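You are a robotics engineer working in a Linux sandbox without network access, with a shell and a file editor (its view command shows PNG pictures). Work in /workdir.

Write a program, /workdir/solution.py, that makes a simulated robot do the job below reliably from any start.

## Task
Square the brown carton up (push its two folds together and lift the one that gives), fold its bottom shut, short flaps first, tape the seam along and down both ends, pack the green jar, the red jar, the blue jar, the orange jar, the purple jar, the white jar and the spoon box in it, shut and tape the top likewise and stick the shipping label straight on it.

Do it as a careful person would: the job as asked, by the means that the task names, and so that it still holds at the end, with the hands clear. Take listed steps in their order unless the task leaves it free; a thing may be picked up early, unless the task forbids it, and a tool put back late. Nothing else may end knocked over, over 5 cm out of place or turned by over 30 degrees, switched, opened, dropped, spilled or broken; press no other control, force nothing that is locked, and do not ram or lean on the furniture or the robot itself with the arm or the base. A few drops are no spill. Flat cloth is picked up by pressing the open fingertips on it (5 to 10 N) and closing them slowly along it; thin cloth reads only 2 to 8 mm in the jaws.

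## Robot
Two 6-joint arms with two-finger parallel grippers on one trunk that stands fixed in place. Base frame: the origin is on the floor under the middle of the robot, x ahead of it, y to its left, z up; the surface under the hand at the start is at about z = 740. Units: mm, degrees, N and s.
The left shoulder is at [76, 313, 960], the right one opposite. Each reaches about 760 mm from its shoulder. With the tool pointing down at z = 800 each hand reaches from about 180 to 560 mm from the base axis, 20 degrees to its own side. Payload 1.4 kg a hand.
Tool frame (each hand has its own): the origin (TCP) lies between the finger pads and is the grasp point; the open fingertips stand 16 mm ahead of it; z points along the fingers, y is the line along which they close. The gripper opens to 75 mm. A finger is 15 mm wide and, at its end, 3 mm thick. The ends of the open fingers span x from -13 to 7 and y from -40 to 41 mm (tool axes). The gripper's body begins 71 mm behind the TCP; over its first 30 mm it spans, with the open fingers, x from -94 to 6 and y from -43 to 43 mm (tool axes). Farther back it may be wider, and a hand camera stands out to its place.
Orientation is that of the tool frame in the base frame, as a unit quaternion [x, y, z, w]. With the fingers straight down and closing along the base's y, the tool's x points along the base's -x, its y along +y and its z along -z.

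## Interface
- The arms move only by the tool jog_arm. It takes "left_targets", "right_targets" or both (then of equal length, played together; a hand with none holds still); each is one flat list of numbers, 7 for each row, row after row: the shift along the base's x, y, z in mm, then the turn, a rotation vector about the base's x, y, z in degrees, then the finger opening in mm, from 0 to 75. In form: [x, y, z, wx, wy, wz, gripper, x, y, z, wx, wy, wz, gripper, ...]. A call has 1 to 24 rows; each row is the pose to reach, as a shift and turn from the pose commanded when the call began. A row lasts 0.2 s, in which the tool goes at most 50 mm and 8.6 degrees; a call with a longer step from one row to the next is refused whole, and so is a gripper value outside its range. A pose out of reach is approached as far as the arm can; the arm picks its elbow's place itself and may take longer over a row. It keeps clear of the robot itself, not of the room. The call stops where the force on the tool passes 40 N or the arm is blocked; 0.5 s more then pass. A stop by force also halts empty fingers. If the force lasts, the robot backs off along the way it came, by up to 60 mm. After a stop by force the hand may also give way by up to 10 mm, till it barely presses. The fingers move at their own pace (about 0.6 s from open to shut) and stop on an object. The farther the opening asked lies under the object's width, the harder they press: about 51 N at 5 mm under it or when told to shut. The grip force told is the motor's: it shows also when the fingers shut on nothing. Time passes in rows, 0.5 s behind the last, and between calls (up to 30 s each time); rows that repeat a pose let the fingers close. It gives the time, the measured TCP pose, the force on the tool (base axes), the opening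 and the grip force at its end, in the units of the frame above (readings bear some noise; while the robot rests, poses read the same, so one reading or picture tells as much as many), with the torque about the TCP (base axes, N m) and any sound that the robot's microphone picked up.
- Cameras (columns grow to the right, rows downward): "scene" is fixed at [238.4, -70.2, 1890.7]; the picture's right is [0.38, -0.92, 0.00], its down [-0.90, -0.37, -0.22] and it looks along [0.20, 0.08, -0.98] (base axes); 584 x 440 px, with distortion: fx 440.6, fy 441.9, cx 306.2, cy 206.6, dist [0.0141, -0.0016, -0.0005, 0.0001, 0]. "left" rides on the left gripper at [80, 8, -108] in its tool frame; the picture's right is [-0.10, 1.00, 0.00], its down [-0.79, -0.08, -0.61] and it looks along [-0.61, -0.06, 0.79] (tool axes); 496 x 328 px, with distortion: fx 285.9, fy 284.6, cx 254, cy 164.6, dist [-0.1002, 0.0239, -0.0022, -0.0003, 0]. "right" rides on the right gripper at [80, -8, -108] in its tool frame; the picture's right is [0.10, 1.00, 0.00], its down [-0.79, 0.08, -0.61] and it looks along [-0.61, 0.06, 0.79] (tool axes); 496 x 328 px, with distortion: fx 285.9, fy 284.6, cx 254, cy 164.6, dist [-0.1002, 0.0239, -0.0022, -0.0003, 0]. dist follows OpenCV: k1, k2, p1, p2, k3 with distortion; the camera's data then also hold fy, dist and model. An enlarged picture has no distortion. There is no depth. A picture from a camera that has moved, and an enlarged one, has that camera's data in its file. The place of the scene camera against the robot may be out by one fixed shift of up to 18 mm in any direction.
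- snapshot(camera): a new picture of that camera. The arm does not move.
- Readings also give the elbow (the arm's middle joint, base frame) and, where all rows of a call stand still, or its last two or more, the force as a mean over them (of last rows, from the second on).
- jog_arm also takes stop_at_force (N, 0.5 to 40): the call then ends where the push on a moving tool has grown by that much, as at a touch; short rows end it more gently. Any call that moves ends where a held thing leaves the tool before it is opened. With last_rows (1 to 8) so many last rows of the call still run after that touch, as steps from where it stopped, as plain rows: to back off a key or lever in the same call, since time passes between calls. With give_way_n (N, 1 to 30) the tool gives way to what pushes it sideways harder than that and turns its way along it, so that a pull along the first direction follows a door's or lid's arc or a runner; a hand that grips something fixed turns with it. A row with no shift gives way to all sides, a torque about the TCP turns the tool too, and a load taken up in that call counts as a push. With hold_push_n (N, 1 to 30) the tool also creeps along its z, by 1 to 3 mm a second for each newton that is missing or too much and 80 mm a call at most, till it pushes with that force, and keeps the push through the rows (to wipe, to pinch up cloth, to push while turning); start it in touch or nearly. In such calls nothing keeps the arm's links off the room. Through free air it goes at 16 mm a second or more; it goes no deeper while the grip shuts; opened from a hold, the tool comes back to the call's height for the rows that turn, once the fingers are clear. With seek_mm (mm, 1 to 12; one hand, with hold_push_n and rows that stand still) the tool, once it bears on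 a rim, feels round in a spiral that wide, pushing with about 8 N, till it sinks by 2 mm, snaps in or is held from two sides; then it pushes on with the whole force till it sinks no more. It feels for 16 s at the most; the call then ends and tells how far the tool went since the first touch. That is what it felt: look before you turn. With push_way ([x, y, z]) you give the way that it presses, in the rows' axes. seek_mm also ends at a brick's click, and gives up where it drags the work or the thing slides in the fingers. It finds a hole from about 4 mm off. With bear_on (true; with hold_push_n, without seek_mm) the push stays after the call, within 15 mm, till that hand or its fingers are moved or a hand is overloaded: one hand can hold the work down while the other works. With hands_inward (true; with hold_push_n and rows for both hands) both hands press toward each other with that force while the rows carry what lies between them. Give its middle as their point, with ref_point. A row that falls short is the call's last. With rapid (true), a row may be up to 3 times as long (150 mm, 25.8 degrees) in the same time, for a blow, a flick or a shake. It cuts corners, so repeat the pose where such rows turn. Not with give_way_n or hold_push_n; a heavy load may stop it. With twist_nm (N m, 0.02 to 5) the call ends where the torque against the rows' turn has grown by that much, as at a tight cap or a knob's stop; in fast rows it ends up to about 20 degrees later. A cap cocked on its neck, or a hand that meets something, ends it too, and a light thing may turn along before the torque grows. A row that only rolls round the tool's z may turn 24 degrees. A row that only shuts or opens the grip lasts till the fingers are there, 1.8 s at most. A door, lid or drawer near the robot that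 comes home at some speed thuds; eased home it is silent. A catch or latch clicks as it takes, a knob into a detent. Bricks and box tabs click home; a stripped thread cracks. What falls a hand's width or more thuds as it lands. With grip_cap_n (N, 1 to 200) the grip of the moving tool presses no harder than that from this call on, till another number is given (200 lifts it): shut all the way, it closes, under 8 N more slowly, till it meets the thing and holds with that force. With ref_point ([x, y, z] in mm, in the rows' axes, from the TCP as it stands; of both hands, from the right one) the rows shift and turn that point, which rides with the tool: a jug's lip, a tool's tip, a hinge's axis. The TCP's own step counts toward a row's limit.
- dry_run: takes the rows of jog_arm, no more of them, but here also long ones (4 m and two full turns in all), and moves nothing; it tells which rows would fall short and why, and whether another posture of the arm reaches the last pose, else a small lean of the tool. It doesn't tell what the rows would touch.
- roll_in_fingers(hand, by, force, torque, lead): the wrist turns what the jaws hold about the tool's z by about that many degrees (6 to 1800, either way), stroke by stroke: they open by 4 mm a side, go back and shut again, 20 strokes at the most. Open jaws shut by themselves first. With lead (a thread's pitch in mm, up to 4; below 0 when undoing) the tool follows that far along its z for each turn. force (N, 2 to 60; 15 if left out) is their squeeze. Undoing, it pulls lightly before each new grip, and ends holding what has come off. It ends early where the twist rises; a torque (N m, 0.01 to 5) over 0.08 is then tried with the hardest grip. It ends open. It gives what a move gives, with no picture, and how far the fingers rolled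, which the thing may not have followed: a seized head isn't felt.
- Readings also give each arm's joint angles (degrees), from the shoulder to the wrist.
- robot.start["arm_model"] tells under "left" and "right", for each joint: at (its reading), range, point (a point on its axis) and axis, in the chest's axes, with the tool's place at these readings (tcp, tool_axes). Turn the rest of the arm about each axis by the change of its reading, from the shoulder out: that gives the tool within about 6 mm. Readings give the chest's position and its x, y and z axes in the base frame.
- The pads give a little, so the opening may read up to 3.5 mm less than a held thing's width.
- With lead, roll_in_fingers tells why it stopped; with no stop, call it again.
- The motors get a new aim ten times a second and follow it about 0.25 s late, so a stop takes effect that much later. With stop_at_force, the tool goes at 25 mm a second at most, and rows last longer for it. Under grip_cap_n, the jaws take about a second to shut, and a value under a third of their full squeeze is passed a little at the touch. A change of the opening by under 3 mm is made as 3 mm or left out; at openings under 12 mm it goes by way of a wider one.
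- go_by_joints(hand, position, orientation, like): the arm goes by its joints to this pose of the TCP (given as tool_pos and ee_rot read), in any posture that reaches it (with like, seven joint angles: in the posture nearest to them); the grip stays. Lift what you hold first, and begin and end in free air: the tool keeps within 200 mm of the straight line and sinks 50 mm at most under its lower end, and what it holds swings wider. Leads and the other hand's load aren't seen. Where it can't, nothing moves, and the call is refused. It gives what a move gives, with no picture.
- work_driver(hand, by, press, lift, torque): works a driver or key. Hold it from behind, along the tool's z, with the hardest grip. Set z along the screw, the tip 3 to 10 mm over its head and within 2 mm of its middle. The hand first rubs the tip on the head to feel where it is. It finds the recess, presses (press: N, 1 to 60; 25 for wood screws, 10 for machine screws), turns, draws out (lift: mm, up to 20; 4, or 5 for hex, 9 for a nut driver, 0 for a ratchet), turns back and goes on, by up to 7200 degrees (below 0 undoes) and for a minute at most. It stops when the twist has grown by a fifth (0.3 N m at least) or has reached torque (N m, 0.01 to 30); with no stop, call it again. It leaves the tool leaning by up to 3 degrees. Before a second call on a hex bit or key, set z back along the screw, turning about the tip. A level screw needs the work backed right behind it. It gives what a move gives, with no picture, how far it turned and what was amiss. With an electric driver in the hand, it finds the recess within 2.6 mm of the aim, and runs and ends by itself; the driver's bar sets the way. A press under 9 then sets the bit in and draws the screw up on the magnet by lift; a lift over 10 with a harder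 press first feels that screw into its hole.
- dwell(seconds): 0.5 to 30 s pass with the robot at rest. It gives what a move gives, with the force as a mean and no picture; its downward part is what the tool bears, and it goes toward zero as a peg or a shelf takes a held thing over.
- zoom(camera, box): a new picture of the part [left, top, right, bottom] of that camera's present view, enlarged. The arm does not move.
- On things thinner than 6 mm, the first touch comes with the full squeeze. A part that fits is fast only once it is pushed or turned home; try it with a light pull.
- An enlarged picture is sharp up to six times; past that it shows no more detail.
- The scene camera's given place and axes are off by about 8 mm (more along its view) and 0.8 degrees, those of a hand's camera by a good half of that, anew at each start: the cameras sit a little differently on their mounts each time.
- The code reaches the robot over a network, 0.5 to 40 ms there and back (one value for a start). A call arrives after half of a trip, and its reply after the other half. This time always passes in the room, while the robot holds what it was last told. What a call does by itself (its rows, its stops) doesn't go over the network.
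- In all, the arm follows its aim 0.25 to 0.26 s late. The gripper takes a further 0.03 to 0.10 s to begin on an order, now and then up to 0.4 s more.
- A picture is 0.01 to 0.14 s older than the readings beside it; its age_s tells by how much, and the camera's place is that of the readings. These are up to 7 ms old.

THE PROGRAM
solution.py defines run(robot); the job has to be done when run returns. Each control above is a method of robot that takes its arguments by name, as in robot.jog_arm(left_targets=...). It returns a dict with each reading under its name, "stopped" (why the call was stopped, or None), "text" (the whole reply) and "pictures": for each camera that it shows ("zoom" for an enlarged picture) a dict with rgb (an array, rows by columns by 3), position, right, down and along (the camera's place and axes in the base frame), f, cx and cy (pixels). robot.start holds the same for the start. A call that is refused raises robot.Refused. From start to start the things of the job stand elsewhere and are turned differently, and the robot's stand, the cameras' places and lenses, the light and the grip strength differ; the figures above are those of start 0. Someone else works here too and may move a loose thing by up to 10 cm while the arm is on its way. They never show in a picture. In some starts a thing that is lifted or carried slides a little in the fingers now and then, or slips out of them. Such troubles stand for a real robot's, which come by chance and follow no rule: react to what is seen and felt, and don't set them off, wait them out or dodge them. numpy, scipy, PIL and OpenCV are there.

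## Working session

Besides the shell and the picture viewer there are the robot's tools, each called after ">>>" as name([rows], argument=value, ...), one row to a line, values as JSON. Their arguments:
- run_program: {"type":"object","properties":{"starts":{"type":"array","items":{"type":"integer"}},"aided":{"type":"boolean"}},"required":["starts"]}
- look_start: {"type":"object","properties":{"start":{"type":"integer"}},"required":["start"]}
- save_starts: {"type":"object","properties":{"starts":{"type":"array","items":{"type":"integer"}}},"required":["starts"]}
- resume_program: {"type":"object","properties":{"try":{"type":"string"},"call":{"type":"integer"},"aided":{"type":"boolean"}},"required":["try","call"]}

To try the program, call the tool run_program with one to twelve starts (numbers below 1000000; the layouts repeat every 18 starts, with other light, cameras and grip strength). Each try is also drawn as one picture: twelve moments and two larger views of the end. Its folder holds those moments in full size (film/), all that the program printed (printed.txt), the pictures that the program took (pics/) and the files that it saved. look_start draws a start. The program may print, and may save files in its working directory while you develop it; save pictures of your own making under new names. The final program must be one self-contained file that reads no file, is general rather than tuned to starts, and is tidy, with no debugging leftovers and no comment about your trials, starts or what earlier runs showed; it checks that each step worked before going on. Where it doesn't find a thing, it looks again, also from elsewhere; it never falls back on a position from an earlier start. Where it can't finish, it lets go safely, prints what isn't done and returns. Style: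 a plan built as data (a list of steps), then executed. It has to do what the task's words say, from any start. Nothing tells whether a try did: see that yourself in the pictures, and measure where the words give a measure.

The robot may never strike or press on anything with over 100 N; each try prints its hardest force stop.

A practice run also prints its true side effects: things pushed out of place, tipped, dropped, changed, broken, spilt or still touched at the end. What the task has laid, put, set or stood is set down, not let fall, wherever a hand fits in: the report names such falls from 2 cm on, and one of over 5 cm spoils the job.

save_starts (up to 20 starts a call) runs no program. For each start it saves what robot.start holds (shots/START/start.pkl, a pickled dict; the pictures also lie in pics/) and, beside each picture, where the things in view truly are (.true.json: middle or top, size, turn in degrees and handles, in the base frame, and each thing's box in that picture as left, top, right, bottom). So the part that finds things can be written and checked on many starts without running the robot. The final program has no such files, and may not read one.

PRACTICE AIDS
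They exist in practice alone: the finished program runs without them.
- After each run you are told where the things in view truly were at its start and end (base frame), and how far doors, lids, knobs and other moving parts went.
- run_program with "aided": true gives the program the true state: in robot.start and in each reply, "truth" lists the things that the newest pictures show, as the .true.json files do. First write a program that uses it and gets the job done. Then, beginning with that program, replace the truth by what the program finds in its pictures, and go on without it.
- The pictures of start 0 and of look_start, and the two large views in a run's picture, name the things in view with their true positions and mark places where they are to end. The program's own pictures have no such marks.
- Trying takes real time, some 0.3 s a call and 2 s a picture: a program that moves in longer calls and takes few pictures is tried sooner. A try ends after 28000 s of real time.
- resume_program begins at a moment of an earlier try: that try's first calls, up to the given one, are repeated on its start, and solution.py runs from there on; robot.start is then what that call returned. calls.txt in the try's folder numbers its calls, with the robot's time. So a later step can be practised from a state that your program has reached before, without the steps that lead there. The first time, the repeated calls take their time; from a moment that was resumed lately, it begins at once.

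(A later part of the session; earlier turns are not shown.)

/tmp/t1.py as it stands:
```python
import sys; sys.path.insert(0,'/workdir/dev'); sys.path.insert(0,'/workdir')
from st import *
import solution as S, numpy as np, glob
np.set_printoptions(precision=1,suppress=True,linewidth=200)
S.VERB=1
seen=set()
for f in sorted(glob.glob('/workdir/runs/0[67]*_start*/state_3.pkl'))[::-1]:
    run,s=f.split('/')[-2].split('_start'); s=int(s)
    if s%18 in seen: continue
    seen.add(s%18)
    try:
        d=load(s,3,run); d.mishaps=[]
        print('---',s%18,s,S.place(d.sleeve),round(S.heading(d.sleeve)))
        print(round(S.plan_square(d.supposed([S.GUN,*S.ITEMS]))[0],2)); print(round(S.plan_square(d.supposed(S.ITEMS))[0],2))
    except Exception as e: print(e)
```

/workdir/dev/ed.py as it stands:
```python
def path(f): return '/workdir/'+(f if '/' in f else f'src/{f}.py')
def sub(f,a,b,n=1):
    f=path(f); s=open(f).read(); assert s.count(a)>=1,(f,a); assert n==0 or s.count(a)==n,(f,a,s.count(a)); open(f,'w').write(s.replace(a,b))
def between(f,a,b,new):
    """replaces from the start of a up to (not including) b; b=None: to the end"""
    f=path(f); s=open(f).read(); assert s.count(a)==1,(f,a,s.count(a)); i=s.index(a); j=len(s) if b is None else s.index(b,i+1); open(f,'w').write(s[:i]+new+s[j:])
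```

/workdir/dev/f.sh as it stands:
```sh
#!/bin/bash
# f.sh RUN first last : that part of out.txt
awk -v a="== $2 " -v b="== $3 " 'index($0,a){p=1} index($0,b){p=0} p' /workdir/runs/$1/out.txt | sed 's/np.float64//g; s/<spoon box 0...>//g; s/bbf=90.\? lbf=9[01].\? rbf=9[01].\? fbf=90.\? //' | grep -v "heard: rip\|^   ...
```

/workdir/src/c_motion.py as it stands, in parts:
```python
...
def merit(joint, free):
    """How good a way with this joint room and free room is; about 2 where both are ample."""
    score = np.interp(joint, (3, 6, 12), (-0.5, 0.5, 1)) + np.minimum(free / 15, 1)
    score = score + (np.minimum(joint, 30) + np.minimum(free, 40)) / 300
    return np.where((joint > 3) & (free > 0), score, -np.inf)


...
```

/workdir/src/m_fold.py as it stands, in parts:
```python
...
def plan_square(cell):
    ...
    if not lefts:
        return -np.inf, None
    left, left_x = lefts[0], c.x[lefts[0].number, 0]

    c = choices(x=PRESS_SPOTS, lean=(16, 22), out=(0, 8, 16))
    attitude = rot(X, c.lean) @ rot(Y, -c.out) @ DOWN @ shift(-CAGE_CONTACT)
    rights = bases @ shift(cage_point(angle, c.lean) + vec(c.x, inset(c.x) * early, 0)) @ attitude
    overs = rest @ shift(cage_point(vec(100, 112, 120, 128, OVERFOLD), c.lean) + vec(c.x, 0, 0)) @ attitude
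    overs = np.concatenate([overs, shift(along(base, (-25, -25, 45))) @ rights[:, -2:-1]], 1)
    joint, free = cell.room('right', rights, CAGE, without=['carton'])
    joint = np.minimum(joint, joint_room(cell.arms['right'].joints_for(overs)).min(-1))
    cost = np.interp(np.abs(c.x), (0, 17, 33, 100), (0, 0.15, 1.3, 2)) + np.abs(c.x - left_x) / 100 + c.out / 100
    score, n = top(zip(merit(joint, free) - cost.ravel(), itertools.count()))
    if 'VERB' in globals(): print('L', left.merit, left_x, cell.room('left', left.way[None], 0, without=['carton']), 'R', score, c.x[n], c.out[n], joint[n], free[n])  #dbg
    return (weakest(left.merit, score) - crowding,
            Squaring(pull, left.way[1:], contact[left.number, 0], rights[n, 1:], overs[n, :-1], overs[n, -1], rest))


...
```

```bash
cd /workdir; cat > /tmp/e.py <<'E'
import sys; sys.path.insert(0,'/workdir/dev')
from ed import *
sub('m_fold',"(-25, -25, 45)","(-40, -25, 40)")
sub('m_fold',"zip(merit(joint, free) - cost.ravel(), itertools.count())","zip(merit(joint, free - 3) - cost.ravel(), itertools.count())")
E
python3 /tmp/e.py; dev/b.sh dev/x18.py; python3 /tmp/t1.py | awk '/^---/{printf "\n%s %s: ",$2,$3} /^L/{printf "R %.2f x%s o%s j%.0f f%.0f ",$(NF-4),$(NF-3),$(NF-2),$(NF-1),$NF} /^[-0-9i]/&&!/^---/{printf "=> %s | ",$1}'; echo; cat src/h_survey.py
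```

```text
9 99: R 2.11 x[0.] o[8.] j17 f77 => 1.91 | R 0.07 x[17.] o[8.] j6 f4 => 0.52 | 
3 93: R -0.21 x[57.] o[0.] j24 f15 => 0.3 | R -0.21 x[57.] o[0.] j24 f15 => 0.3 | 
1 91: R 2.12 x[0.] o[8.] j21 f77 => 1.92 | R -0.69 x[-85.] o[16.] j36 f21 => -0.06 | 
0 90: R 2.12 x[0.] o[8.] j21 f81 => 1.89 | R 0.92 x[-17.] o[16.] j33 f7 => 1.14 | 
6 78: R 2.21 x[0.] o[0.] j22 f76 => 1.94 | R 0.89 x[-17.] o[16.] j37 f7 => 1.13 | 
16 106: R 2.13 x[0.] o[8.] j24 f77 => 1.89 | R 1.94 x[0.] o[16.] j30 f17 => 1.84 | 
15 105: R 2.01 x[0.] o[16.] j12 f80 => 1.89 | R -1.06 x[-85.] o[16.] j19 f14 => -0.33 | 
14 104: R 2.10 x[0.] o[8.] j15 f77 => 1.88 | R 0.81 x[-17.] o[16.] j26 f6 => 1.06 | 
11 101: R 0.52 x[-17.] o[16.] j4 f80 => 0.85 | R -inf x[-100.] o[0.] j1 f-99 => -inf | 
10 82: R 1.86 x[17.] o[0.] j33 f26 => 1.85 | R 1.54 x[0.] o[0.] j33 f9 => 1.62 | 
4 76: R 2.13 x[0.] o[8.] j22 f81 => 1.92 | R 0.97 x[0.] o[16.] j32 f3 => 1.19 | 
17 71: R 2.16 x[0.] o[0.] j28 f24 => 1.93 | R 2.16 x[0.] o[0.] j26 f25 => 1.93 | 
12 66: R 2.22 x[0.] o[0.] j27 f76 => 1.94 | R 0.90 x[-17.] o[16.] j41 f7 => 1.14 | 
8 62: R 2.22 x[0.] o[0.] j26 f63 => 1.94 | R 1.21 x[0.] o[16.] j38 f7 => 1.37 | 
7 61: R 2.17 x[0.] o[0.] j21 f33 => 1.93 | R -inf x[-100.] o[0.] j14 f-29 => -inf | 
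5 59: R 2.11 x[0.] o[8.] j16 f81 => 1.89 | R 0.90 x[-17.] o[16.] j30 f7 => 1.13 | 
2 56: R 2.22 x[0.] o[0.] j26 f76 => 1.94 | R 1.09 x[0.] o[16.] j36 f5 => 1.28 | 
13 31: R 2.23 x[0.] o[0.] j33 f75 => 1.95 | R 0.84 x[-17.] o[16.] j40 f6 => 1.09 | 


# ---------------------------------------------------------------------------------------------
# Getting to know the table
# ---------------------------------------------------------------------------------------------

BOARD_LEAN, BOARD_SIZE, HIGHEST_THING = 57, vec(300, 420), 80
# Where to look first, from the middle of the flat carton.
BOARD_GUESS, GUN_GUESS, LABEL_GUESS = vec(265, 0, 0), vec(-50, -275, 0), vec(80, -430, 0)
Survey = namedtuple('Survey', 'views scene sightings on_carton')


def board_solid(foot, spare=0):
    """The leaning instruction board and the room behind it, from the middle of its foot."""
    half = BOARD_SIZE[1] / 2 + 5 + 10 * spare
    return block(foot @ rot(Y, -BOARD_LEAN), (0, -half, -250), (BOARD_SIZE[0] + spare, half, spare))


def flat_middle(cell):
    return at(cell.sleeve, -SHORT / 2 * Y)


def fit_flat(cell, views, reach):
    found = sleeve_search(cell, FLAT_ANGLE)(views, cell.sleeve, reach)
    cell.set_sleeve(found.pose, FLAT_ANGLE)
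    return found.sure


def correct(cell, views, errors):
    for hand, arm in cell.arms.items():
        arm.errors = errors[hand]
        arm.aim = true_pose(hand, inverse(hand, arm.command), arm.errors)
    for view in views:
        view.pose = view.corrected(errors[view.hand])


def fit_board(foot, points):
    """The middle of the board's foot, from points of its print."""
    def local(numbers):
        return at(inv(moved(foot, numbers[0], 0, numbers[1]) @ rot(Y, -BOARD_LEAN)), points)

    numbers = vec(0, 0)
    for scale in (30, 8, 2):
        numbers = least_squares(lambda numbers: local(numbers)[:, 2], numbers, loss='cauchy', f_scale=scale).x
    up, across, off = local(numbers).T
    across = np.sort(across[(np.abs(off) < 3) & (up > 25)])
    expect(len(across) > 30, 'the board is not to be seen')
    return moved(foot, numbers[0], 0, numbers[1]) @ shift(0, across[[1, -2]].mean(), 0)


def calibrate(cell):
    """Finds the flat carton and the board, and with their help the errors of the arms' readings."""
    cell.things['unknown'] = [block(np.eye(4), (150, -1500, 700), (1500, 1500, TABLE + HIGHEST_THING + 10))]
    cell.things['board'] = [board_solid(on_table(520, 0), 50)]
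    cell.go_home('right', 'left')
    views = []
    for hand in HANDS:
        views += [look(cell, hand, vec(x, -SIDE[hand] * y, TABLE)[None], 450, 'unknown') for x, y in ((450, 150), (350, 0))]
        cell.go_home(hand)
    cell.sleeve = on_table(390, 85)
    fit_flat(cell, views, 200)
    foot = shift(flat_middle(cell) + BOARD_GUESS)
    cell.things['board'] = [board_solid(foot, 55)]
    board = foot @ rot(Y, -BOARD_LEAN) @ shift(BOARD_SIZE[0] / 2, 0, 0)
    for hand in HANDS:
        views += varied_views(cell, hand, [at(cell.sleeve, (10, -135, FLAT_HEIGHT))], 7)
        views += varied_views(cell, hand, at(board, vec(-30, vec(-90, 90), 0)), 6)
        cell.go_home(hand)
    scene = overview(cell)
    grids = plane_grid(shift(flat_middle(cell) + FLAT_HEIGHT * Z), 180, 240, 0.8), plane_grid(board, 200, 300, 0.8)
    sightings = match_up([*views, scene], grids)
    errors, points, misses = adjust(views, sightings)
    expect(len(points) > 100 and np.median(misses) < 0.5, 'the pictures do not agree with each other')
    correct(cell, views, errors)
    fit_flat(cell, views[:11], 66)
    cell.things['board'] = [board_solid(fit_board(foot, points[sightings.plane == 1]))]
    x, y, _ = at(inv(cell.sleeve), points).T
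    on_carton = (sightings.plane == 0) & (np.abs(x) < LONG_WALL / 2) & (np.abs(y + SHORT) < LONG / 2)
    cell.survey = Survey(views, scene, sightings, on_carton)
    settle(cell)


def settle(cell, touches=()):
    """Works out the errors of the arms and the fixed camera, and with them the carton's and the board's places."""
    views, scene, sightings, on_carton = cell.survey
    errors, points, _ = adjust(views, sightings, on_carton, touches)
    correct(cell, views, errors)
    own = sightings.view == len(views)
    cell.scene_error = scene_error(scene, sightings.ray[own], points[sightings.point[own]])
    expect(fit_flat(cell, views[:11], 22), 'the flat carton is not to be seen')
    cell.flat = cell.sleeve
    cell.board = fit_board(shift(flat_middle(cell) + BOARD_GUESS), points[sightings.plane == 1])
    cell.things['board'] = [board_solid(cell.board)]


def map_clutter(cell, views):
    """Blocks round whatever else stands on the goods' side of the table."""
    grid = plane_grid(shift(flat_middle(cell) + vec(120, 440, 55)), 260, 300, 5)
    odd = seen = 0
    for view in views:
        free = view.clear * (1 - grown(view.covered(map(corners, cell.solids('table', 'unknown'))), 4))
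        weight = view.sample(free, grid) * unit(place(view.pose) - grid)[..., 2] ** 4
        odd, seen = odd + weight * (norm(view.sample(view.tints(), grid)[..., :2]) > 0.15), seen + weight
    patches, count = ndimage.label(ndimage.binary_opening(odd > 0.6 * seen + 0.05, iterations=2))
    spans = [(points.min(0), points.max(0)) for number in range(count) if len(points := grid[patches == number + 1]) > 120]
    return [block(np.eye(4), (*low[:2] - 5, TABLE), (*high[:2] + 5, TABLE + HIGHEST_THING - 8)) for low, high in spans]


def near_edge(cell, views):
    """How far ahead the table begins: the line across it along which most views show an edge."""
    ahead = np.arange(140, flat_middle(cell)[0] - 70, 2)
    lines = vec(ahead[:, None], np.arange(-400, 501, 30), TABLE)
    worth = 0
    for view in views:
        bare = 1 - grown(view.covered(map(corners, cell.solids('table', 'unknown', 'board'))), 3)
        support, lengths = view.trace(view.edges() * bare[..., None], lines)
        worth = worth + ((support - 0.25) * lengths).sum(-1)
    return ahead[worth.argmax()]


def survey(cell):
    """Finds the tape gun, the label, the goods and what else stands near them."""
    middle = flat_middle(cell)
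    cell.set_thing(GUN, shift(middle + GUN_GUESS + GUN_LEVEL * Z))
    find_gun(cell)
    cell.set_thing(FEEDER, shift(middle + LABEL_GUESS + LABEL_LEVEL * Z))
    find_label(cell)
    cell.table = np.array([(near_edge(cell, cell.survey.views), middle[1] - 200),
                           (place(cell.board)[0] + 120, middle[1] + 540)])
    views, region = scan_goods(cell)
    grid = plane_grid(region @ shift(0, 0, JAR_HEIGHT), 320, 400, 2)
    rounds, tints = lid_maps(cell.survey.views + views, grid, 2)
    for name in ITEMS[:-1]:
        scores = lid_scores(cell, name, rounds, tints, grid)
        print(name, round(scores.max(), 2), end=' ')  #dbg
        cell.set_thing(name, shift(grid.reshape(-1, 3)[scores.argmax()] - JAR_HEIGHT * Z))
        if scores.max() < 0.5:
            find_item(cell, name)
    found = item_search(cell, SPOON_BOX)(views, region, 330)
    cell.set_thing(SPOON_BOX, found.pose)
    if not found.sure:
        find_item(cell, SPOON_BOX)
    cell.things['clutter'] = map_clutter(cell, views)
    points = np.vstack([cell.points(name) for name in (FEEDER, *ITEMS)])[:, :2]
    cell.table = np.array([(near_edge(cell, cell.survey.views + views), points[:, 1].min()), points.max(0) + 25])
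    del cell.things['unknown']


def touch_table(cell, hand, wish):
    """Presses the fingertips lightly on a bare spot near the wished one, and tells the joints' readings there."""
    c = choices(x=range(200, 620, 20), y=range(-500, 501, 20))
    spots = on_table(c.x, c.y, atan2(c.y - BASE[hand][1], c.x - BASE[hand][0]))
    costs = np.where(cell.inside_table(place(spots)) > 25, norm(place(spots) - wish) / 150, np.inf)
    above, near = cell.choose(hand, spots @ shift(0, 0, vec(70, 5)) @ DOWN @ shift(-TOUCH_POINT), 0, costs).way
    cell.travel(hand, above, 0)
    expect(not cell.move(speed=5, hold=1, stop_at_force=22, **{hand: Aim(near)}), 'something is in the way')
    friction = max(0, -cell.felt(hand)[2])
    print('friction', round(friction, 1), end=' ')  #dbg
    expect(cell.press(hand, -Z, friction + 5, most=20) < 20, 'the fingertips did not meet the table')
    joints = cell.arms[hand].joints
    print('touch', hand, at(cell.arms[hand].pose, TOUCH_POINT))  #dbg
    cell.move(speed=20, **{hand: Aim(above)})
    return hand, joints


def feel_table(cell):
    """Touches the table near and far with each hand, which settles the fingertips' heights; a touch too early is left out."""
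    touches = []
    for hand in HANDS:
        touches += [touch_table(cell, hand, flat_middle(cell) + vec(x, -SIDE[hand] * y, 0))
                    for x, y in ((-110, 220), (150, 130))]
        cell.go_home(hand)
    settle(cell, [(hand, joints) for hand, joints in touches
                  if at(true_pose(hand, joints, cell.arms[hand].errors), TOUCH_POINT)[2] < TABLE + 2.5])
    cell.survey = None
    print('after', [at(true_pose(h, j, cell.arms[h].errors), TOUCH_POINT)[2].round(1) for h, j in touches])  #dbg
```

```bash
cd /workdir; cat src/g_find.py
```

```text
# ---------------------------------------------------------------------------------------------
# Finding things: their outlines are laid over the patches of their colour
# ---------------------------------------------------------------------------------------------

TINTS = {'card': (0.18, 0.25), 'card in glare': (0.18, 0.25), 'slate': (-0.08, -0.11, -0.23), 'sauce': (0.15, 0.38),
         'yellow': (0.14, 0.86, -0.08), 'green': (-0.55, 0.53, -0.18), 'red': (1.0, 0.05, -0.2),
         'blue': (-0.47, -0.48, -0.165), 'orange': (0.57, 0.7, -0.135), 'purple': (0.36, -0.63, -0.15)}


def likeness(tints, colour):
    """From 1 where a tint is of this colour, or of one of these, to -1 where it is of another."""
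    if isinstance(colour, tuple):
        return np.max([likeness(tints, one) for one in colour], 0)
    if colour == 'white':
        return np.clip(np.minimum(2 - norm(tints[..., :2]) / 0.07, 2 + tints[..., 2] / 0.04), -1, 1)
    wanted, least = np.float32(TINTS[colour]), 0.68 if colour == 'card' else 0.5
    tints = tints[..., :len(wanted)]
    strength = tints @ wanted / (wanted @ wanted)
    aside = norm(tints - strength[..., None] * wanted) / norm(wanted)
    return np.clip(4 * np.min([strength - least, 2.3 - strength, 0.5 * strength + 0.1 - aside], 0), -1, 1)


class Outline:
    """Lays the outline of a thing over views.

    Its shape maps numbers to solids, and to others that hide them; `firmness` holds each number toward 0.
    """

    def __init__(self, views, colour, shape, masks, firmness=0):
        self.views, self.shape, self.firmness = views, shape, firmness
        self.likeness = [likeness(view.tints(), colour) * view.clear * (1 - grown(view.covered(map(corners, masks)), 3))
                         for view in views]

    def sums(self, numbers):
        """For each row of numbers, the sum of the likeness within the outline."""
        solids, hiding = self.shape(*np.transpose(numbers))
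        hulls = [np.broadcast_to(points, (len(numbers), *points.shape[-2:])) for points in map(corners, solids + hiding)]
        totals = np.zeros(len(numbers))
        for view, image in zip(self.views, self.likeness):
            canvas = np.zeros(image.shape, 'uint8')
            for row, parts in enumerate(zip(*map(view.project, hulls))):
                for number, pixels in enumerate(parts):
                    paint(canvas, pixels, int(number < len(solids)))
                left, top, width, height = cv2.boundingRect(canvas)
                window = np.s_[top:top + height, left:left + width]
                totals[row] += np.einsum('ij,ij', image[window], canvas[window])
                canvas[window] = 0
        return totals

    def worth(self, numbers):
        return self.sums(numbers) - np.minimum(self.firmness * numbers ** 2, 150).sum(-1)

    def fit(self, starts, steps, halvings=7):
        """The numbers of the most worth, searched from the best of the `starts` in ever finer steps."""
        numbers, steps = starts[self.worth(starts).argmax()], np.diag(steps)[np.flatnonzero(steps)]
        for scale in 0.5 ** np.arange(halvings):
            for _ in range(10):
                here, *around = self.worth(numbers + scale * np.vstack([0 * numbers, steps, -steps]))
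                more, less = np.split(np.array(around), 2)
                if max(around) <= here:
                    break
                moves = np.where(more > less, 1, -1) * (np.maximum(more, less) > here)
                moves = np.array([moves, moves * (np.maximum(more, less) == max(around))])
                tries = numbers + scale * moves @ steps
                numbers = tries[self.worth(tries).argmax()]
        return numbers

    def agreement(self, numbers):
        """The share of the outline along which the colour does end."""
        steps = []
        for view, likeness in zip(self.views, self.likeness):
            shown, hiding = (view.covered(map(corners, solids)) for solids in self.shape(*numbers))
            inside, seen = shown & ~hiding, np.float32(likeness != 0)
            (near, near_weight), (far, far_weight) = (
                [cv2.blur(image * side, (11, 11))[grown(inside, 1) > inside] for image in (likeness, seen)]
                for side in (inside, 1 - inside))
            both = np.minimum(near_weight, far_weight) > 0.3
            steps += list(near[both] / near_weight[both] - far[both] / far_weight[both])
        return (np.array(steps) > 0.45).sum() / (len(steps) + 10)


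class Wireframe(Outline):
    """Also lays the rims of a thing's thin panels over the edges in the views."""

    SPAN = np.linspace(-0.88, 0.88, 8)
    RIMS = np.array([vec(SPAN, 0, 1), vec(1, 0, SPAN), vec(-1, 0, SPAN), vec(SPAN, 0, -1)])

    def __init__(self, plainness, views, *more):
        super().__init__(views, *more)
        self.plainness, self.edges = np.array(plainness)[..., None], [view.edges() for view in views]

    def rims(self, numbers):
        """For each row of numbers and each panel: the length of its rims that is borne out, and that is in sight."""
        panels, _ = self.shape(*np.transpose(numbers))
        poses = np.stack(np.broadcast_arrays(*(panel.pose for panel in panels)), 1)
        halves, back = np.array([panel.half for panel in panels])[:, None], np.linalg.inv(poses)
        lines = at(poses[:, :, None, None], self.RIMS * halves[:, None])
        local = np.float32(lines.reshape(len(poses), 1, -1, 3) @ np.swapaxes(back[..., :3, :3], -1, -2)
                           + place(back)[:, :, None])
        borne = in_sight = 0
        for view, edges in zip(self.views, self.edges):
            eye = np.float32(at(back, place(view.pose)))[:, :, None]
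            behind = -local[..., 1] * np.sign(eye[..., 1])
            crossing = local + (eye - local) * (behind / (np.abs(behind) + np.abs(eye[..., 1])))[..., None]
            hidden = ((behind > 2.5) & (np.abs(crossing) < halves)[..., ::2].all(-1)).any(1)
            support, lengths = view.trace(edges, lines)
            lengths = lengths * self.plainness * ~hidden.reshape(lengths.shape)
            borne, in_sight = borne + (support * lengths).sum((-1, -2)), in_sight + lengths.sum((-1, -2))
        return borne, in_sight

    def sums(self, numbers):
        borne, in_sight = self.rims(numbers)
        return (borne - in_sight / 4).sum(-1) + super().sums(numbers) / 12


class Marked(Outline):
    """Also lays the outline of a part of the thing over the patches of that part's own colour."""

    def __init__(self, part, *more):
        super().__init__(*more)
        self.part = part

    def sums(self, numbers):
        return super().sums(numbers) + 2 * self.part.sums(numbers)


def moved(pose, x, y, yaw):
    """A pose shifted over the table and turned about the upright through its origin."""
    return shift(place(pose) + vec(x, y, 0)) @ rot(Z, yaw) @ shift(-place(pose)) @ pose


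def around(reach, step, yaws=(0,), more=0):
    """Starts for a search: shifts up to this far, turns, and `more` numbers that begin at 0."""
    shifts = np.arange(-(reach // step), reach // step + 1) * step
    return np.pad(np.hstack(choices(x=shifts, y=shifts, yaw=yaws)), ((0, 0), (0, more)))


LID_RADIUS, LID_HEIGHT = 22, 12


def lid_maps(views, grid, step):
    """For a level grid: how round an edge runs about each point at a lid's radius, and the tint within.

    Of many views several have to show it, since one alone may be fooled by a glare.
    """
    span = np.arange(-(26 // step), 26 // step + 1) * step
    offsets = span + 1j * span[:, None]
    ring = np.exp(-((np.abs(offsets) - LID_RADIUS) / max(1, step)) ** 2 + 2j * np.angle(offsets))
    ring, disc = ring / np.abs(ring).sum(), np.float32(np.abs(offsets) < 15)
    rounds, tints, weights = 0, 0, 1e-6
    for view in views:
        image, seen = view.sample(view.tints() * np.float32([1, 1, 4]), grid), view.sample(view.clear, grid) > 0.99
        down, right = np.gradient(image, step, axis=(0, 1))
        edges = ((right + 1j * down) ** 2).sum(-1)
        edges = seen * edges / (np.abs(edges) + 0.02 ** 2)
        weight = cv2.filter2D(np.float32(seen), -1, np.abs(ring)) ** 4 * unit(place(view.pose) - grid)[..., 2] ** 4
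        rounds = rounds + weight * (cv2.filter2D(edges.real, -1, ring.real) + cv2.filter2D(edges.imag, -1, ring.imag))
        tints = tints + weight[..., None] * cv2.filter2D(image, -1, disc / disc.sum()) * vec(1, 1, 0.25)
        weights = weights + weight
    return rounds / np.maximum(weights, 0.2 if len(views) < 5 else 1.2), tints / weights[..., None]


Found = namedtuple('Found', 'pose sure more agreement', defaults=((), 0))


def in_front(cell, name):
    """The solids that may hide a part of this thing."""
    return cell.solids('table', 'board', 'clutter', 'unknown', name)


def outline_search(cell, name, colour, shape, yaws, angles=()):
    """A search for a thing near a pose. Its shape may take angles too, which are near the given ones."""
    def search(views, near, reach=110):
        outline = Outline(views, colour,
                          lambda x, y, yaw, *more: shape(moved(near, x, y, yaw), *map(np.add, more, angles)),
                          in_front(cell, name), np.array([0, 0, 0] + [0.15] * len(angles)))
        numbers = outline.fit(around(reach, 22, yaws, len(angles)), [12, 12, 6] + [8] * len(angles))
        agreement = outline.agreement(numbers)
        print(f'<{name} {agreement:.2f}>', end='')  #dbg
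        return Found(moved(near, *numbers[:3]), agreement > 0.66, numbers[3:] + angles, agreement)
    return search


def lid_scores(cell, name, rounds, tints, grid):
    """How much each point of the grid looks like the middle of this jar's lid; a white one stands out less."""
    colour, on_top = name.split()[0], (cell.inside_table(grid) > -30) & (grid[..., 0] > cell.table[0, 0] + 10)
    return np.minimum(rounds, rounds * likeness(tints, colour)) * on_top * (1.3 if colour == 'white' else 1)


def lies(pose):
    return pose[2, 2] < 0.5


def may_lie(cell, name):
    return name in cell.lost or name in cell.poses and lies(cell.poses[name])


def lid_search(cell, name, views, near, reach=125):
    """A search for a standing jar."""
    grid = plane_grid(shift(place(near) + (JAR_HEIGHT - JAR_RADIUS * (1 - near[2, 2])) * Z), reach + 30, reach + 30, 1)
    scores = lid_scores(cell, name, *lid_maps(views, grid, 1), grid) * (norm(grid - grid.mean((0, 1))) < reach + 4)
    pose = shift(grid.reshape(-1, 3)[scores.argmax()] - JAR_HEIGHT * Z)
    return Found(pose, scores.max() > 0.62, agreement=scores.max())


def fallen_search(cell, name, views, near, reach=125):
    """A search for a jar that has slipped out of a hand, and may lie on its side."""
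    def jar(x, y, yaw, tilt):
        middle = vec(x, y, JAR_HEIGHT / 2 + (JAR_RADIUS - JAR_HEIGHT / 2) * sin(tilt))
        return on_table(*place(near)[:2]) @ shift(middle) @ rot(Z, yaw) @ rot(Y, tilt) @ shift(0, 0, -JAR_HEIGHT / 2)

    def above(low, *numbers):
        return [drum(jar(*numbers) @ shift(0, 0, low), JAR_RADIUS - 1, JAR_HEIGHT - low)], []

    standing, colour, masks = lid_search(cell, name, views, near, reach), name.split()[0], in_front(cell, name)
    if standing.sure:
        return standing
    whole = Outline(views, ('sauce', colour), partial(above, 0), masks)
    marked = Marked(Outline(views, colour, partial(above, JAR_HEIGHT - LID_HEIGHT), masks),
                    views, ('sauce', colour), partial(above, 0), masks)
    middle = whole.fit(around(reach, 22, more=1), [12, 12, 0, 0], 2)
    upright, lying = (marked.fit(middle + around(8, 8, yaws, 1) + (0, 0, 0, tilt), [6, 6, tilt / 9, 0], 4)
                      for tilt, yaws in ((0, [0]), (90, range(0, 360, 30))))
    area = 1 + sum(view.covered(map(corners, above(0, *lying)[0])).sum() for view in views)
    if_upright, if_lying = marked.sums(np.array([upright, lying])) / area
    print(f'<fallen {if_upright:.2f} {if_lying:.2f}>', end='')  #dbg
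    if if_lying > 1.1 * if_upright and if_lying > standing.agreement:
        return Found(jar(*lying), if_lying > 0.52, agreement=if_lying)
    return standing if standing.agreement > if_upright else Found(jar(*upright), False, agreement=if_upright)


def item_search(cell, name):
    if name == SPOON_BOX:
        return outline_search(cell, name, 'yellow', lambda pose: (item_solids(name, pose), []), range(-90, 90, 30))
    return partial(fallen_search if may_lie(cell, name) else lid_search, cell, name)


def locate(cell, name, search, guess, hands, distance):
    """Looks for a thing where it should be, again from other sides, where something like it shows, and round about."""
    guesses = [moved(guess, x, y, 0) for x, y in ((0, 0), (0, 0), (130, 0), (0, -130), (-130, 0), (0, 130))]
    earlier, hints = [], []
    for _ in range(10):
        near, views = guesses.pop(0), []
        for hand in hands:
            views.append(look(cell, hand, at(near @ inv(guess), cell.points(name)), distance, name, unlike=views + earlier))
            if hands.count(hand) == 1 or len(views) == len(hands):
                cell.go_home(hand)
        found, earlier, cell.views = search(views, near), views, views
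        if found.sure and norm(place(found.pose - near)) < distance / 5:
            return found
        if found.sure or found.agreement > 0.25 and sum(norm(place(found.pose - hint)) < 20 for hint in hints) < 2:
            hints.append(found.pose)
            guesses.insert(0, found.pose)
        guesses = guesses or [guess]
    raise NotSeen(f'the {name} is not to be seen')


def sleeve_search(cell, angle):
    return outline_search(cell, 'carton', 'card', lambda base, opened: (sleeve_solids(base, opened if angle > 10 else angle), []),
                          (-24, -12, 0, 12, 24), [angle])


def find_sleeve(cell):
    """Finds the lying sleeve, and how far it stands open."""
    def search(views, near):
        if cell.opened > FLAT_ANGLE:
            found = box_search(cell.supposed(box=near @ LYING))(views, near @ LYING)
            if found.sure and abs(found.more[0]) < 9:
                return Found(found.pose @ inv(LYING), True, [90])
        return max((sleeve_search(cell, angle)(views, near) for angle in angles), key=lambda found: found.agreement)

    angles = (FLAT_ANGLE, 35, 60, 90) if cell.opened > FLAT_ANGLE else (FLAT_ANGLE,)
    cell.scene = overview(cell)
    found = locate(cell, 'carton', search, cell.sleeve, HANDS, 400)
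    cell.set_sleeve(found.pose, found.more[0])
    follow_goods(cell)


def box_search(cell):
    """A search for the box near a pose, by its colour and its edges. It may be a little out of square."""
    def shape(near, x, y, yaw, skew, *bends):
        box = moved(near, x, y, yaw) @ (np.eye(4) + sin(skew)[..., None, None] * np.outer((1, 0, 0, 0), (0, 1, 0, 0)))
        inside = Solid(box @ rot(X, 90), vec(LONG, SHORT_WALL, SHORT) / 2)
        return [*box_solids(box, [*map(np.add, bends, cell.upper)], cell.lower), inside], []

    def search(views, near, reach=110):
        parts = partial(shape, near), in_front(cell, 'carton')
        patch = Outline(views, 'card', *parts)
        frame = Wireframe(plainness, views, 'card in glare', *parts, vec(0, 0, 0, 1, *[0.04] * 4))
        numbers = patch.fit(around(reach, 22, (-24, -12, 0, 12, 24), 5), [12, 12, 6, 0, 0, 0, 0, 0], 2)
        numbers = frame.fit(numbers + around(8, 4, (-2, 0, 2), 5), [3, 3, 2, 2, 0, 0, 0, 0], 2)
        for _ in range(2):
            for side in range(4 * free):
                tries = np.tile(numbers, (38, 1))
                tries[1:, 4 + side] = np.arange(-80, 101, 5) - cell.upper[side]
                numbers = frame.fit(tries, [0], 0)
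            numbers = frame.fit(numbers[None], [4, 4, 2, 2] + [4 * free] * 4, 4)
        borne, in_sight = frame.rims(numbers[None])
        support = borne.sum() / (in_sight.sum() + 200)
        print(f'<box {support:.2f} skew {numbers[3]:.0f}>', end='')  #dbg
        return Found(moved(near, *numbers[:3]), support > 0.38, numbers[3:] + (0, *cell.upper), frame.worth(numbers[None])[0])

    free, loose_flap, shut_flap = cell.upper != SHUT, (1, 1, 1, 0.5), (0, 0.5, 0.5, 0.5)
    plainness = ([loose_flap if free else shut_flap] * 4 + [(0, 0.5, 0.5, 0)] * 4
                 + [loose_flap if cell.lower != SHUT else shut_flap] * 4 + [(0, 0, 0, 0)])
    return search


def find_box(cell):
    """Finds the box and the angles of its upper flaps.

    It is also looked for in the states `or_else`, in case it did not follow the hands.
    """
    def search(views, near):
        finds = [(box_search(state)(views, shift(place(near - state.box) * (X + Y)) @ state.box), state)
                 for state in states]
        found, state = max(finds, key=lambda find: find[0].agreement * (1.11 if find[1] is cell else 1))
        return found._replace(more=(found.more[1:], state))

    states = [cell, *(state for state in cell.or_else if state.upper != cell.upper or state.box is not cell.box)]
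    cell.scene = overview(cell)
    found = locate(cell, 'carton', search, cell.box, HANDS, 400)
    seen, state = found.more
    print('seen', I(seen), end='')  #dbg
    cell.lower, cell.bottom_up, cell.or_else = state.lower, state.bottom_up, []
    cell.set_box(found.pose, np.where(np.abs(seen - state.upper) > 7, seen, state.upper))
    follow_goods(cell)


def gun_search(cell):
    def red_parts(gun):
        return [block(gun, (-58, -9.5, -13), (70, 9.5, 13)), drum(gun @ shift(128.7, 27.5, 24.5), 36, 1)], []
    return outline_search(cell, GUN, 'red', red_parts, range(-30, 31, 15))


def find_gun(cell):
    cell.set_thing(GUN, locate(cell, GUN, gun_search(cell), cell.poses[GUN], ['right'] * 2, 320).pose)
    if GUN not in cell.handled:
        cell.gun_home = cell.poses[GUN]


def label_search(cell):
    def feeder_round_label(label):
        return [block(label, (-24, -57, -LABEL_LEVEL), (84, 57, -1))], [label_solid(label)]
    return outline_search(cell, FEEDER, 'slate', feeder_round_label, range(-30, 31, 15))


def find_label(cell):
    cell.set_thing(FEEDER, locate(cell, FEEDER, label_search(cell), cell.poses[FEEDER], ['right'] * 2, 250).pose)


def scan_goods(cell):
    """Views of all the table where the goods may be, and the middle of that part."""
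    low, high = np.maximum(cell.table[0], cell.table[1] - 740), cell.table[1]
    region = on_table(*(low + high) / 2)
    points = plane_grid(region, *(high - low) / 2, 30).reshape(-1, 3)
    bare = gap(np.c_[points, 0 * points[:, 0]][:, None], cell.solids('table', 'unknown', *ITEMS)) > 15
    views = scan(cell, 'left', points[bare] + JAR_HEIGHT * Z, 8)
    cell.go_home('left')
    return views, region


def find_item(cell, name):
    search, hands = item_search(cell, name), ['left'] * (1 + may_lie(cell, name))
    try:
        cell.set_thing(name, locate(cell, name, search, cell.poses[name], hands, 260).pose)
    except NotSeen:
        cell.set_thing(name, search(*scan_goods(cell), 380).pose)
        cell.set_thing(name, locate(cell, name, search, cell.poses[name], hands, 260).pose)


def loose(cell):
    """The goods that stand on the table, the nearest to the work first."""
    return sorted(set(ITEMS) & set(cell.things), key=lambda name: norm(place(cell.poses[name]) - WORK))


def follow_goods(cell):
    """Follows up those goods that the last view from above shows at a new place."""
    for name in loose(cell):
        found = item_search(cell, name)([cell.scene], cell.poses[name])
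        if found.sure and norm(place(found.pose - cell.poses[name])) > 18:
            print('watch', name, I(place(found.pose - cell.poses[name])))  #dbg
            cell.set_thing(name, found.pose)
            find_item(cell, name)


def colour_share(cell, colour, frame, half_x, half_y):
    """The largest share of a level patch that one of the last views shows in this colour."""
    grid = plane_grid(frame, half_x, half_y, 3)
    return max((view.sample(likeness(view.tints(), colour) * view.clear, grid) > 0.3).mean()
               for view in (cell.scene, *cell.views))


def expect_unmoved(cell):
    """The last look before touching the carton: no card may show where there was none before."""
    before, now = cell.scene, overview(cell)
    was_card = ndimage.binary_fill_holes(grown(np.uint8(likeness(before.tints(), 'card') > -0.3), 2))
    now.hide(map(corners, in_front(cell, 'carton')), 4)
    near = grown(now.covered([cell.points('carton')]), 45) * now.clear * before.clear
    strayed = ndimage.binary_opening((likeness(now.tints(), 'card') * near > 0.3) & ~was_card)
    print('strayed', strayed.sum(), end=' ')  #dbg
    expect(strayed.sum() < 60, 'the carton has been moved')
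```

```bash
cd /workdir; ls runs/070_start85 | head -30; W=250 dev/f.sh 070_start85 1 2 | head -60; grep -n "def load_views" -A14 dev/aid.py
```

```text
calls.txt
film
film.png
out.txt
pics
printed.txt
solution.py
state_0.pkl
state_1.pkl
views.pkl
<carton 0.50><carton 0.92><carton 0.90>== 1 find the things on the table [call 98 t=137 real 182 cpu 19 mem 268]
<tape gun 0.99><label feeder 0.99>green jar 0.29 find the things on the table: the green jar is not to be seen
     lw=2 rw=2? [357 172 742] y-88 t0
<tape gun 0.99><label feeder 0.99>green jar 0.26 find the things on the table: the green jar is not to be seen
     lw=2 rw=2? [357 172 742] y-88 t0
<tape gun 0.99><label feeder 0.99>green jar 0.27 find the things on the table: the green jar is not to be seen
     lw=2 rw=2? [357 172 742] y-88 t0
<tape gun 0.99><label feeder 0.99>green jar 0.26 find the things on the table: the green jar is not to be seen
     lw=2 rw=2? [357 172 742] y-88 t0
<tape gun 0.99><label feeder 0.99>green jar 0.27 find the things on the table: the green jar is not to be seen
     lw=2 rw=2? [357 172 742] y-88 t0
<tape gun 0.99><label feeder 0.99>green jar 0.27 find the things on the table: the green jar is not to be seen
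     lw=2 rw=2? [357 172 742] y-88 t0
<tape gun 0.99><label feeder 0.99>green jar 0.28 find the things on the table: the green jar is not to be seen
     lw=2 rw=2? [357 172 742] y-88 t0
<tape gun 0.99><label feeder 0.99>green jar 0.26 find the things on the table: the green jar is not to be seen
     lw=2 rw=2? [357 172 742] y-88 t0
memory 407 cpu 172
100:def load_views(f):
101-    V=[]; f=open(f,'rb'); O=[]
102-    while f.peek(1): O+=pickle.load(f)
103-    for o in O:
104-        v=object.__new__(HandView if 'hand' in o else View); v.__dict__.update(unplain(o)); v.clear=np.float32(cv2.imdecode(v.clear,-1)/255); v.rgb=cv2.imdecode(v.rgb,-1); V.append(v)
105-        if hasattr(v,'distortion'):
106-            K=np.vstack([np.c_[np.diag(v.focus),v.centre],Z]); m,_=cv2.initUndistortRectifyMap(K,np.array(v.distortion,float),None,K,v.rgb.shape[1::-1],cv2.CV_32FC2)
107-            v.rgb=cv2.remap(v.rgb,m,None,cv2.INTER_CUBIC); v.clear=np.float32(cv2.remap(v.clear,m,None,cv2.INTER_NEAREST))
108-    return V
109-def true_flat(d):
110-    c=d.truth['brown carton']; return on_table(*c['centre'][:2],c['yaw']+90)@shift(0,-75,0)
111-
112-import builtins
113-def print(*a,**k):
114-    """everything goes to out.txt; only say() reaches the reply"""
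```

```bash
cd /workdir; sed -n 1,99p dev/aid.py | cut -c1-260
```

```text
# ---- development aids (never in the final program)
import pickle, time, sys, resource
np.set_printoptions(precision=1, suppress=True, linewidth=170)
def I(v): return '['+' '.join(f'{x:.0f}' for x in np.ravel(v))+']'
class Dev(Cell):
    def __init__(s,robot,cal=None):
        IN_SIM.append(1); Cell.__init__(s,robot); s.log=[]; s.n=0; s.truth={}; s.x={}; s.see(robot.start)
        if 'scene' in robot.start.get('pictures',{}): s.scene_cam={k:v for k,v in robot.start['pictures']['scene'].items() if k!='rgb'}
    def see(s,r):
        s.t=r.get('t',getattr(s,'t',0)); s.fresh={t['name'] for t in r.get('truth',[])}
        for t in r.get('truth',[]): s.truth[t['name']]=t
    def call(s,control,**kw):
        r=Cell.call(s,control,**kw); s.n+=1; s.see(r)
        extra=[l for l in r['text'].split('\n') if l and not any(l.startswith(k) for k in('stops so','t:','left_','right_','chest','left joints','right joints'))]
        if extra and control=='jog_arm' and not('stop_at_force' in kw and len(extra)==1): print(f'[{s.n}]',[e[:150] for e in extra])
        s.log.append(dict({k:v for k,v in r.items() if k not in('pictures','text','arm_model')},n=s.n,control=control,cams={c:{k:v for k,v in p.items() if k!='rgb'} for c,p in r.get('pictures',{}).items()},
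            arms={h:dict(pose=a.pose,reading=a.reading,errors=a.errors) for h,a in s.arms.items()}))
        return r
    def mark(s,name):
        """state for resume_program"""
        st={k:v for k,v in s.__dict__.items() if k not in('robot','log','survey','views')}; st['or_else']=[]
        open(f'state_{name}.pkl','wb').write(pickle.dumps(plain(st)))
    def troubled(s):
        import traceback; print('   at',' < '.join(f'{f.name}:{f.lineno}' for f in traceback.extract_tb(sys.exc_info()[2])[::-1]),f'[{s.n}]'); s.troubles=getattr(s,'troubles',[])+[str(sys.exc_info()[1])[:60]]; s.snap('scene'); s.ang()
    def save(s): pickle.dump(s.log,open('log.pkl','wb'))
    def snap(s,c): return s.call('snapshot',camera=c)['pictures'][c]
    def zoom_at(s,p,size):
        c=s.scene_cam; d=np.asarray(p,float)-c['position']; z=d@c['along']; u=c['cx']+c['f']*(d@c['right'])/z; v=c['cy']+c['f']*(d@c['down'])/z
        w=min(size*c['f']/z/2,219); u=np.clip(u,w*1.32,584-w*1.32); v=np.clip(v,w,440-w)
        return s.call('zoom',camera='scene',box=[int(b) for b in(max(0,u-w*1.32),v-w,min(584,u+w*1.32),v+w)])
    def st(s,tag='',hs=HANDS):
        o=f'[{s.n}] {tag}'
        for h in hs:
            a=s.arms[h]; p=at(a.pose,a.contact); o+=f' |{h[0].upper()} p{I(p)} e{I(p-at(a.aim,a.contact))} F{a.push()} w{a.width:.0f}'
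        print(o)
    def ang(s,tag=''):
        print('   ',tag,' '.join(f"{''.join(w[0] for w in n.split()[2:])}={t['now']:.0f}{'' if n in s.fresh else '?'}" for n,t in sorted(s.truth.items(),key=lambda x:x[0][::-1]) if 'now' in t and 'carton' in n and n not in('brown carton back wall',) and abs(t[
              *[f"{I(t['centre'])} y{t['yaw']:.0f} t{t['tilt']}" for n,t in s.truth.items() if n=='brown carton'])
def plain(o):
    if isinstance(o,tuple) and hasattr(o,'_fields'): return {'@t':type(o).__name__,'v':[plain(x) for x in o]}
    if isinstance(o,dict): return {k:plain(v) for k,v in o.items()}
    if isinstance(o,(list,tuple)): return type(o)(plain(x) for x in o)
    if type(o).__name__ in globals() and hasattr(o,'__dict__'): return {'@o':type(o).__name__,'v':plain(o.__dict__)}
    return o
def unplain(o):
    if isinstance(o,dict):
        if '@t' in o: return globals()[o['@t']](*[unplain(x) for x in o['v']])
        if '@o' in o: x=object.__new__(globals()[o['@o']]); x.__dict__.update(unplain(o['v'])); return x
        return {k:unplain(v) for k,v in o.items()}
    if isinstance(o,(list,tuple)): return type(o)(unplain(x) for x in o)
    return o
def resume(robot,run,name):
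    import glob; IN_SIM.append(1)
    d=object.__new__(Dev); d.__dict__.update(unplain(pickle.load(open(glob.glob(f'/workdir/runs/{run}*/state_{name}.pkl')[0],'rb')))); d.robot=robot; d.log=[]; d.views=[]; d.__dict__.setdefault('taped',set()); d.squeezes=d.squeezes or [] if not isinstance(d.sq
    return d
def truth_things(d):
    for n,t in d.truth.items():
        T=on_table(*t['centre'][:2],t.get('yaw',0)) if 'centre' in t else None
        if n.endswith('jar'): d.things[n]=[drum(T,24,56)]
        if n=='spoon box': d.things[n]=[block(T,(-58,-17,0),(58,17,32))]
def true_box(d,bottom_up):
    """pose of the upright carton (z up) from the truth"""
    t=d.truth['brown carton']
    c=np.array(t['centre'],float); near=d.guess
    yaw=heading(near)+wrap(t['yaw']-heading(near),180); y=along(rot(Z,yaw),Y); s=np.sign((place(near)-c)@y)
    T=shift(c+s*76.75*y)@rot(Z,yaw); T[2,3]=TABLE+(HALF_FLAT if bottom_up else 49); return T
def true_gun(d):
    g=d.truth['red tape gun']; return on_table(*g['handles'][0][:2],g['yaw'])@shift(0,0,GUN_LEVEL)
def gun_now(d,tag=''):
    g=d.truth['red tape gun']; a=d.arms['right']; G=a.pose@inv(d.grasp)
    print(tag,GUN,I(g['centre']),I(g['handles'][0]),g['yaw'],g['tilt'],'' if 'red tape gun' in d.fresh else 'STALE','model',I(at(G,(92.7,17.8,0))),I(place(G)))
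def tape_rep(d,seam,tag,pic=230):
    R=d.arms['right']; L=d.arms['left']; p=at(inv(seam)@R.pose,R.contact); Gn=inv(seam)@R.pose@inv(TAPE_GRASP)
    if pic: d.zoom_at(at(R.pose,R.contact),pic)
    else: d.snap('scene')
    g=d.truth['red tape gun']; t=d.truth['brown carton']
    print(f'[{d.n}]',tag,'roller',I(p),'e',I(atan2(-Gn[2,0],-Gn[0,0])),'axis',I(100*Gn[:3,2]),'F',along(inv(seam),R.push()),'L',along(inv(seam),L.push()),'gun',held_error(d,'right'),'box',box_error(d),'t',t['tilt'])
def held_error(d,hand):
    a=d.arms[hand]; n={GUN:'red tape gun',LABEL:'shipping label'}.get(a.load.name,a.load.name); t=d.truth[n]; G=inv(d.gauge@a.pose@inv(a.load.grasp))
    if a.load.name==GUN: o=I(at(G,t['handles'][0]))+I(at(G,t['centre'])-(92.7,17.8,0))
    else: o=I(at(G,t['centre']))+f" t{t['tilt']}"
    return o+('' if n in d.fresh else '?')
def held_rep(d,hand,tag):
    d.tag=tag; take_view(d,hand); d.tag=''; print(f'[{d.n}] held',tag,held_error(d,hand),'w',d.arms[hand].width)
def pack_rep(d):
    F=inv(d.gauge@floor(d.box)); print('   packed',' '.join(f"{n[0]}{I(at(F,d.truth[n]['centre']))}t{d.truth[n]['tilt']}{'' if n in d.fresh else '?'}" for n in d.packed),'seen',*[I(place(p)[:2]) for p in d.packed.values()])
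def label_rep(d,tag,size=260):
    d.zoom_at(at(lid(d.box),(0,0,20)),size); t=d.truth['shipping label']; print(tag,I(at(inv(lid(d.box)),t['centre'])),round(wrap(t['yaw']-90-heading(d.box),180)),t['tilt'],t['foot_top_z'],'' if t['name'] in d.fresh else 'STALE'); d.ang()

_take_view=take_view; _overview=overview
def keep_view(cell,v):
    if not IN_SIM: return v
    o=dict(v.__dict__,n=cell.n,truth={k:cell.truth[k] for k in cell.fresh},tag=getattr(cell,'tag',''),arms={h:dict(pose=a.pose,width=a.width,load=a.load,errors=a.errors) for h,a in cell.arms.items()})
    o['clear']=cv2.imencode('.png',np.uint8(o['clear']*255))[1]; o['rgb']=cv2.imencode('.png',np.ascontiguousarray(o['rgb']))[1]
    o['cell']={k:getattr(cell,k,None) for k in('things','box','upper','lower','sleeve','opened','poses','gauge','table','packed')}
    with open('views.pkl','ab') as f: pickle.dump([plain(o)],f)
    return v
def take_view(cell,hand,pose=None): return keep_view(cell,_take_view(cell,hand,pose))
def overview(cell): return keep_view(cell,_overview(cell))
```

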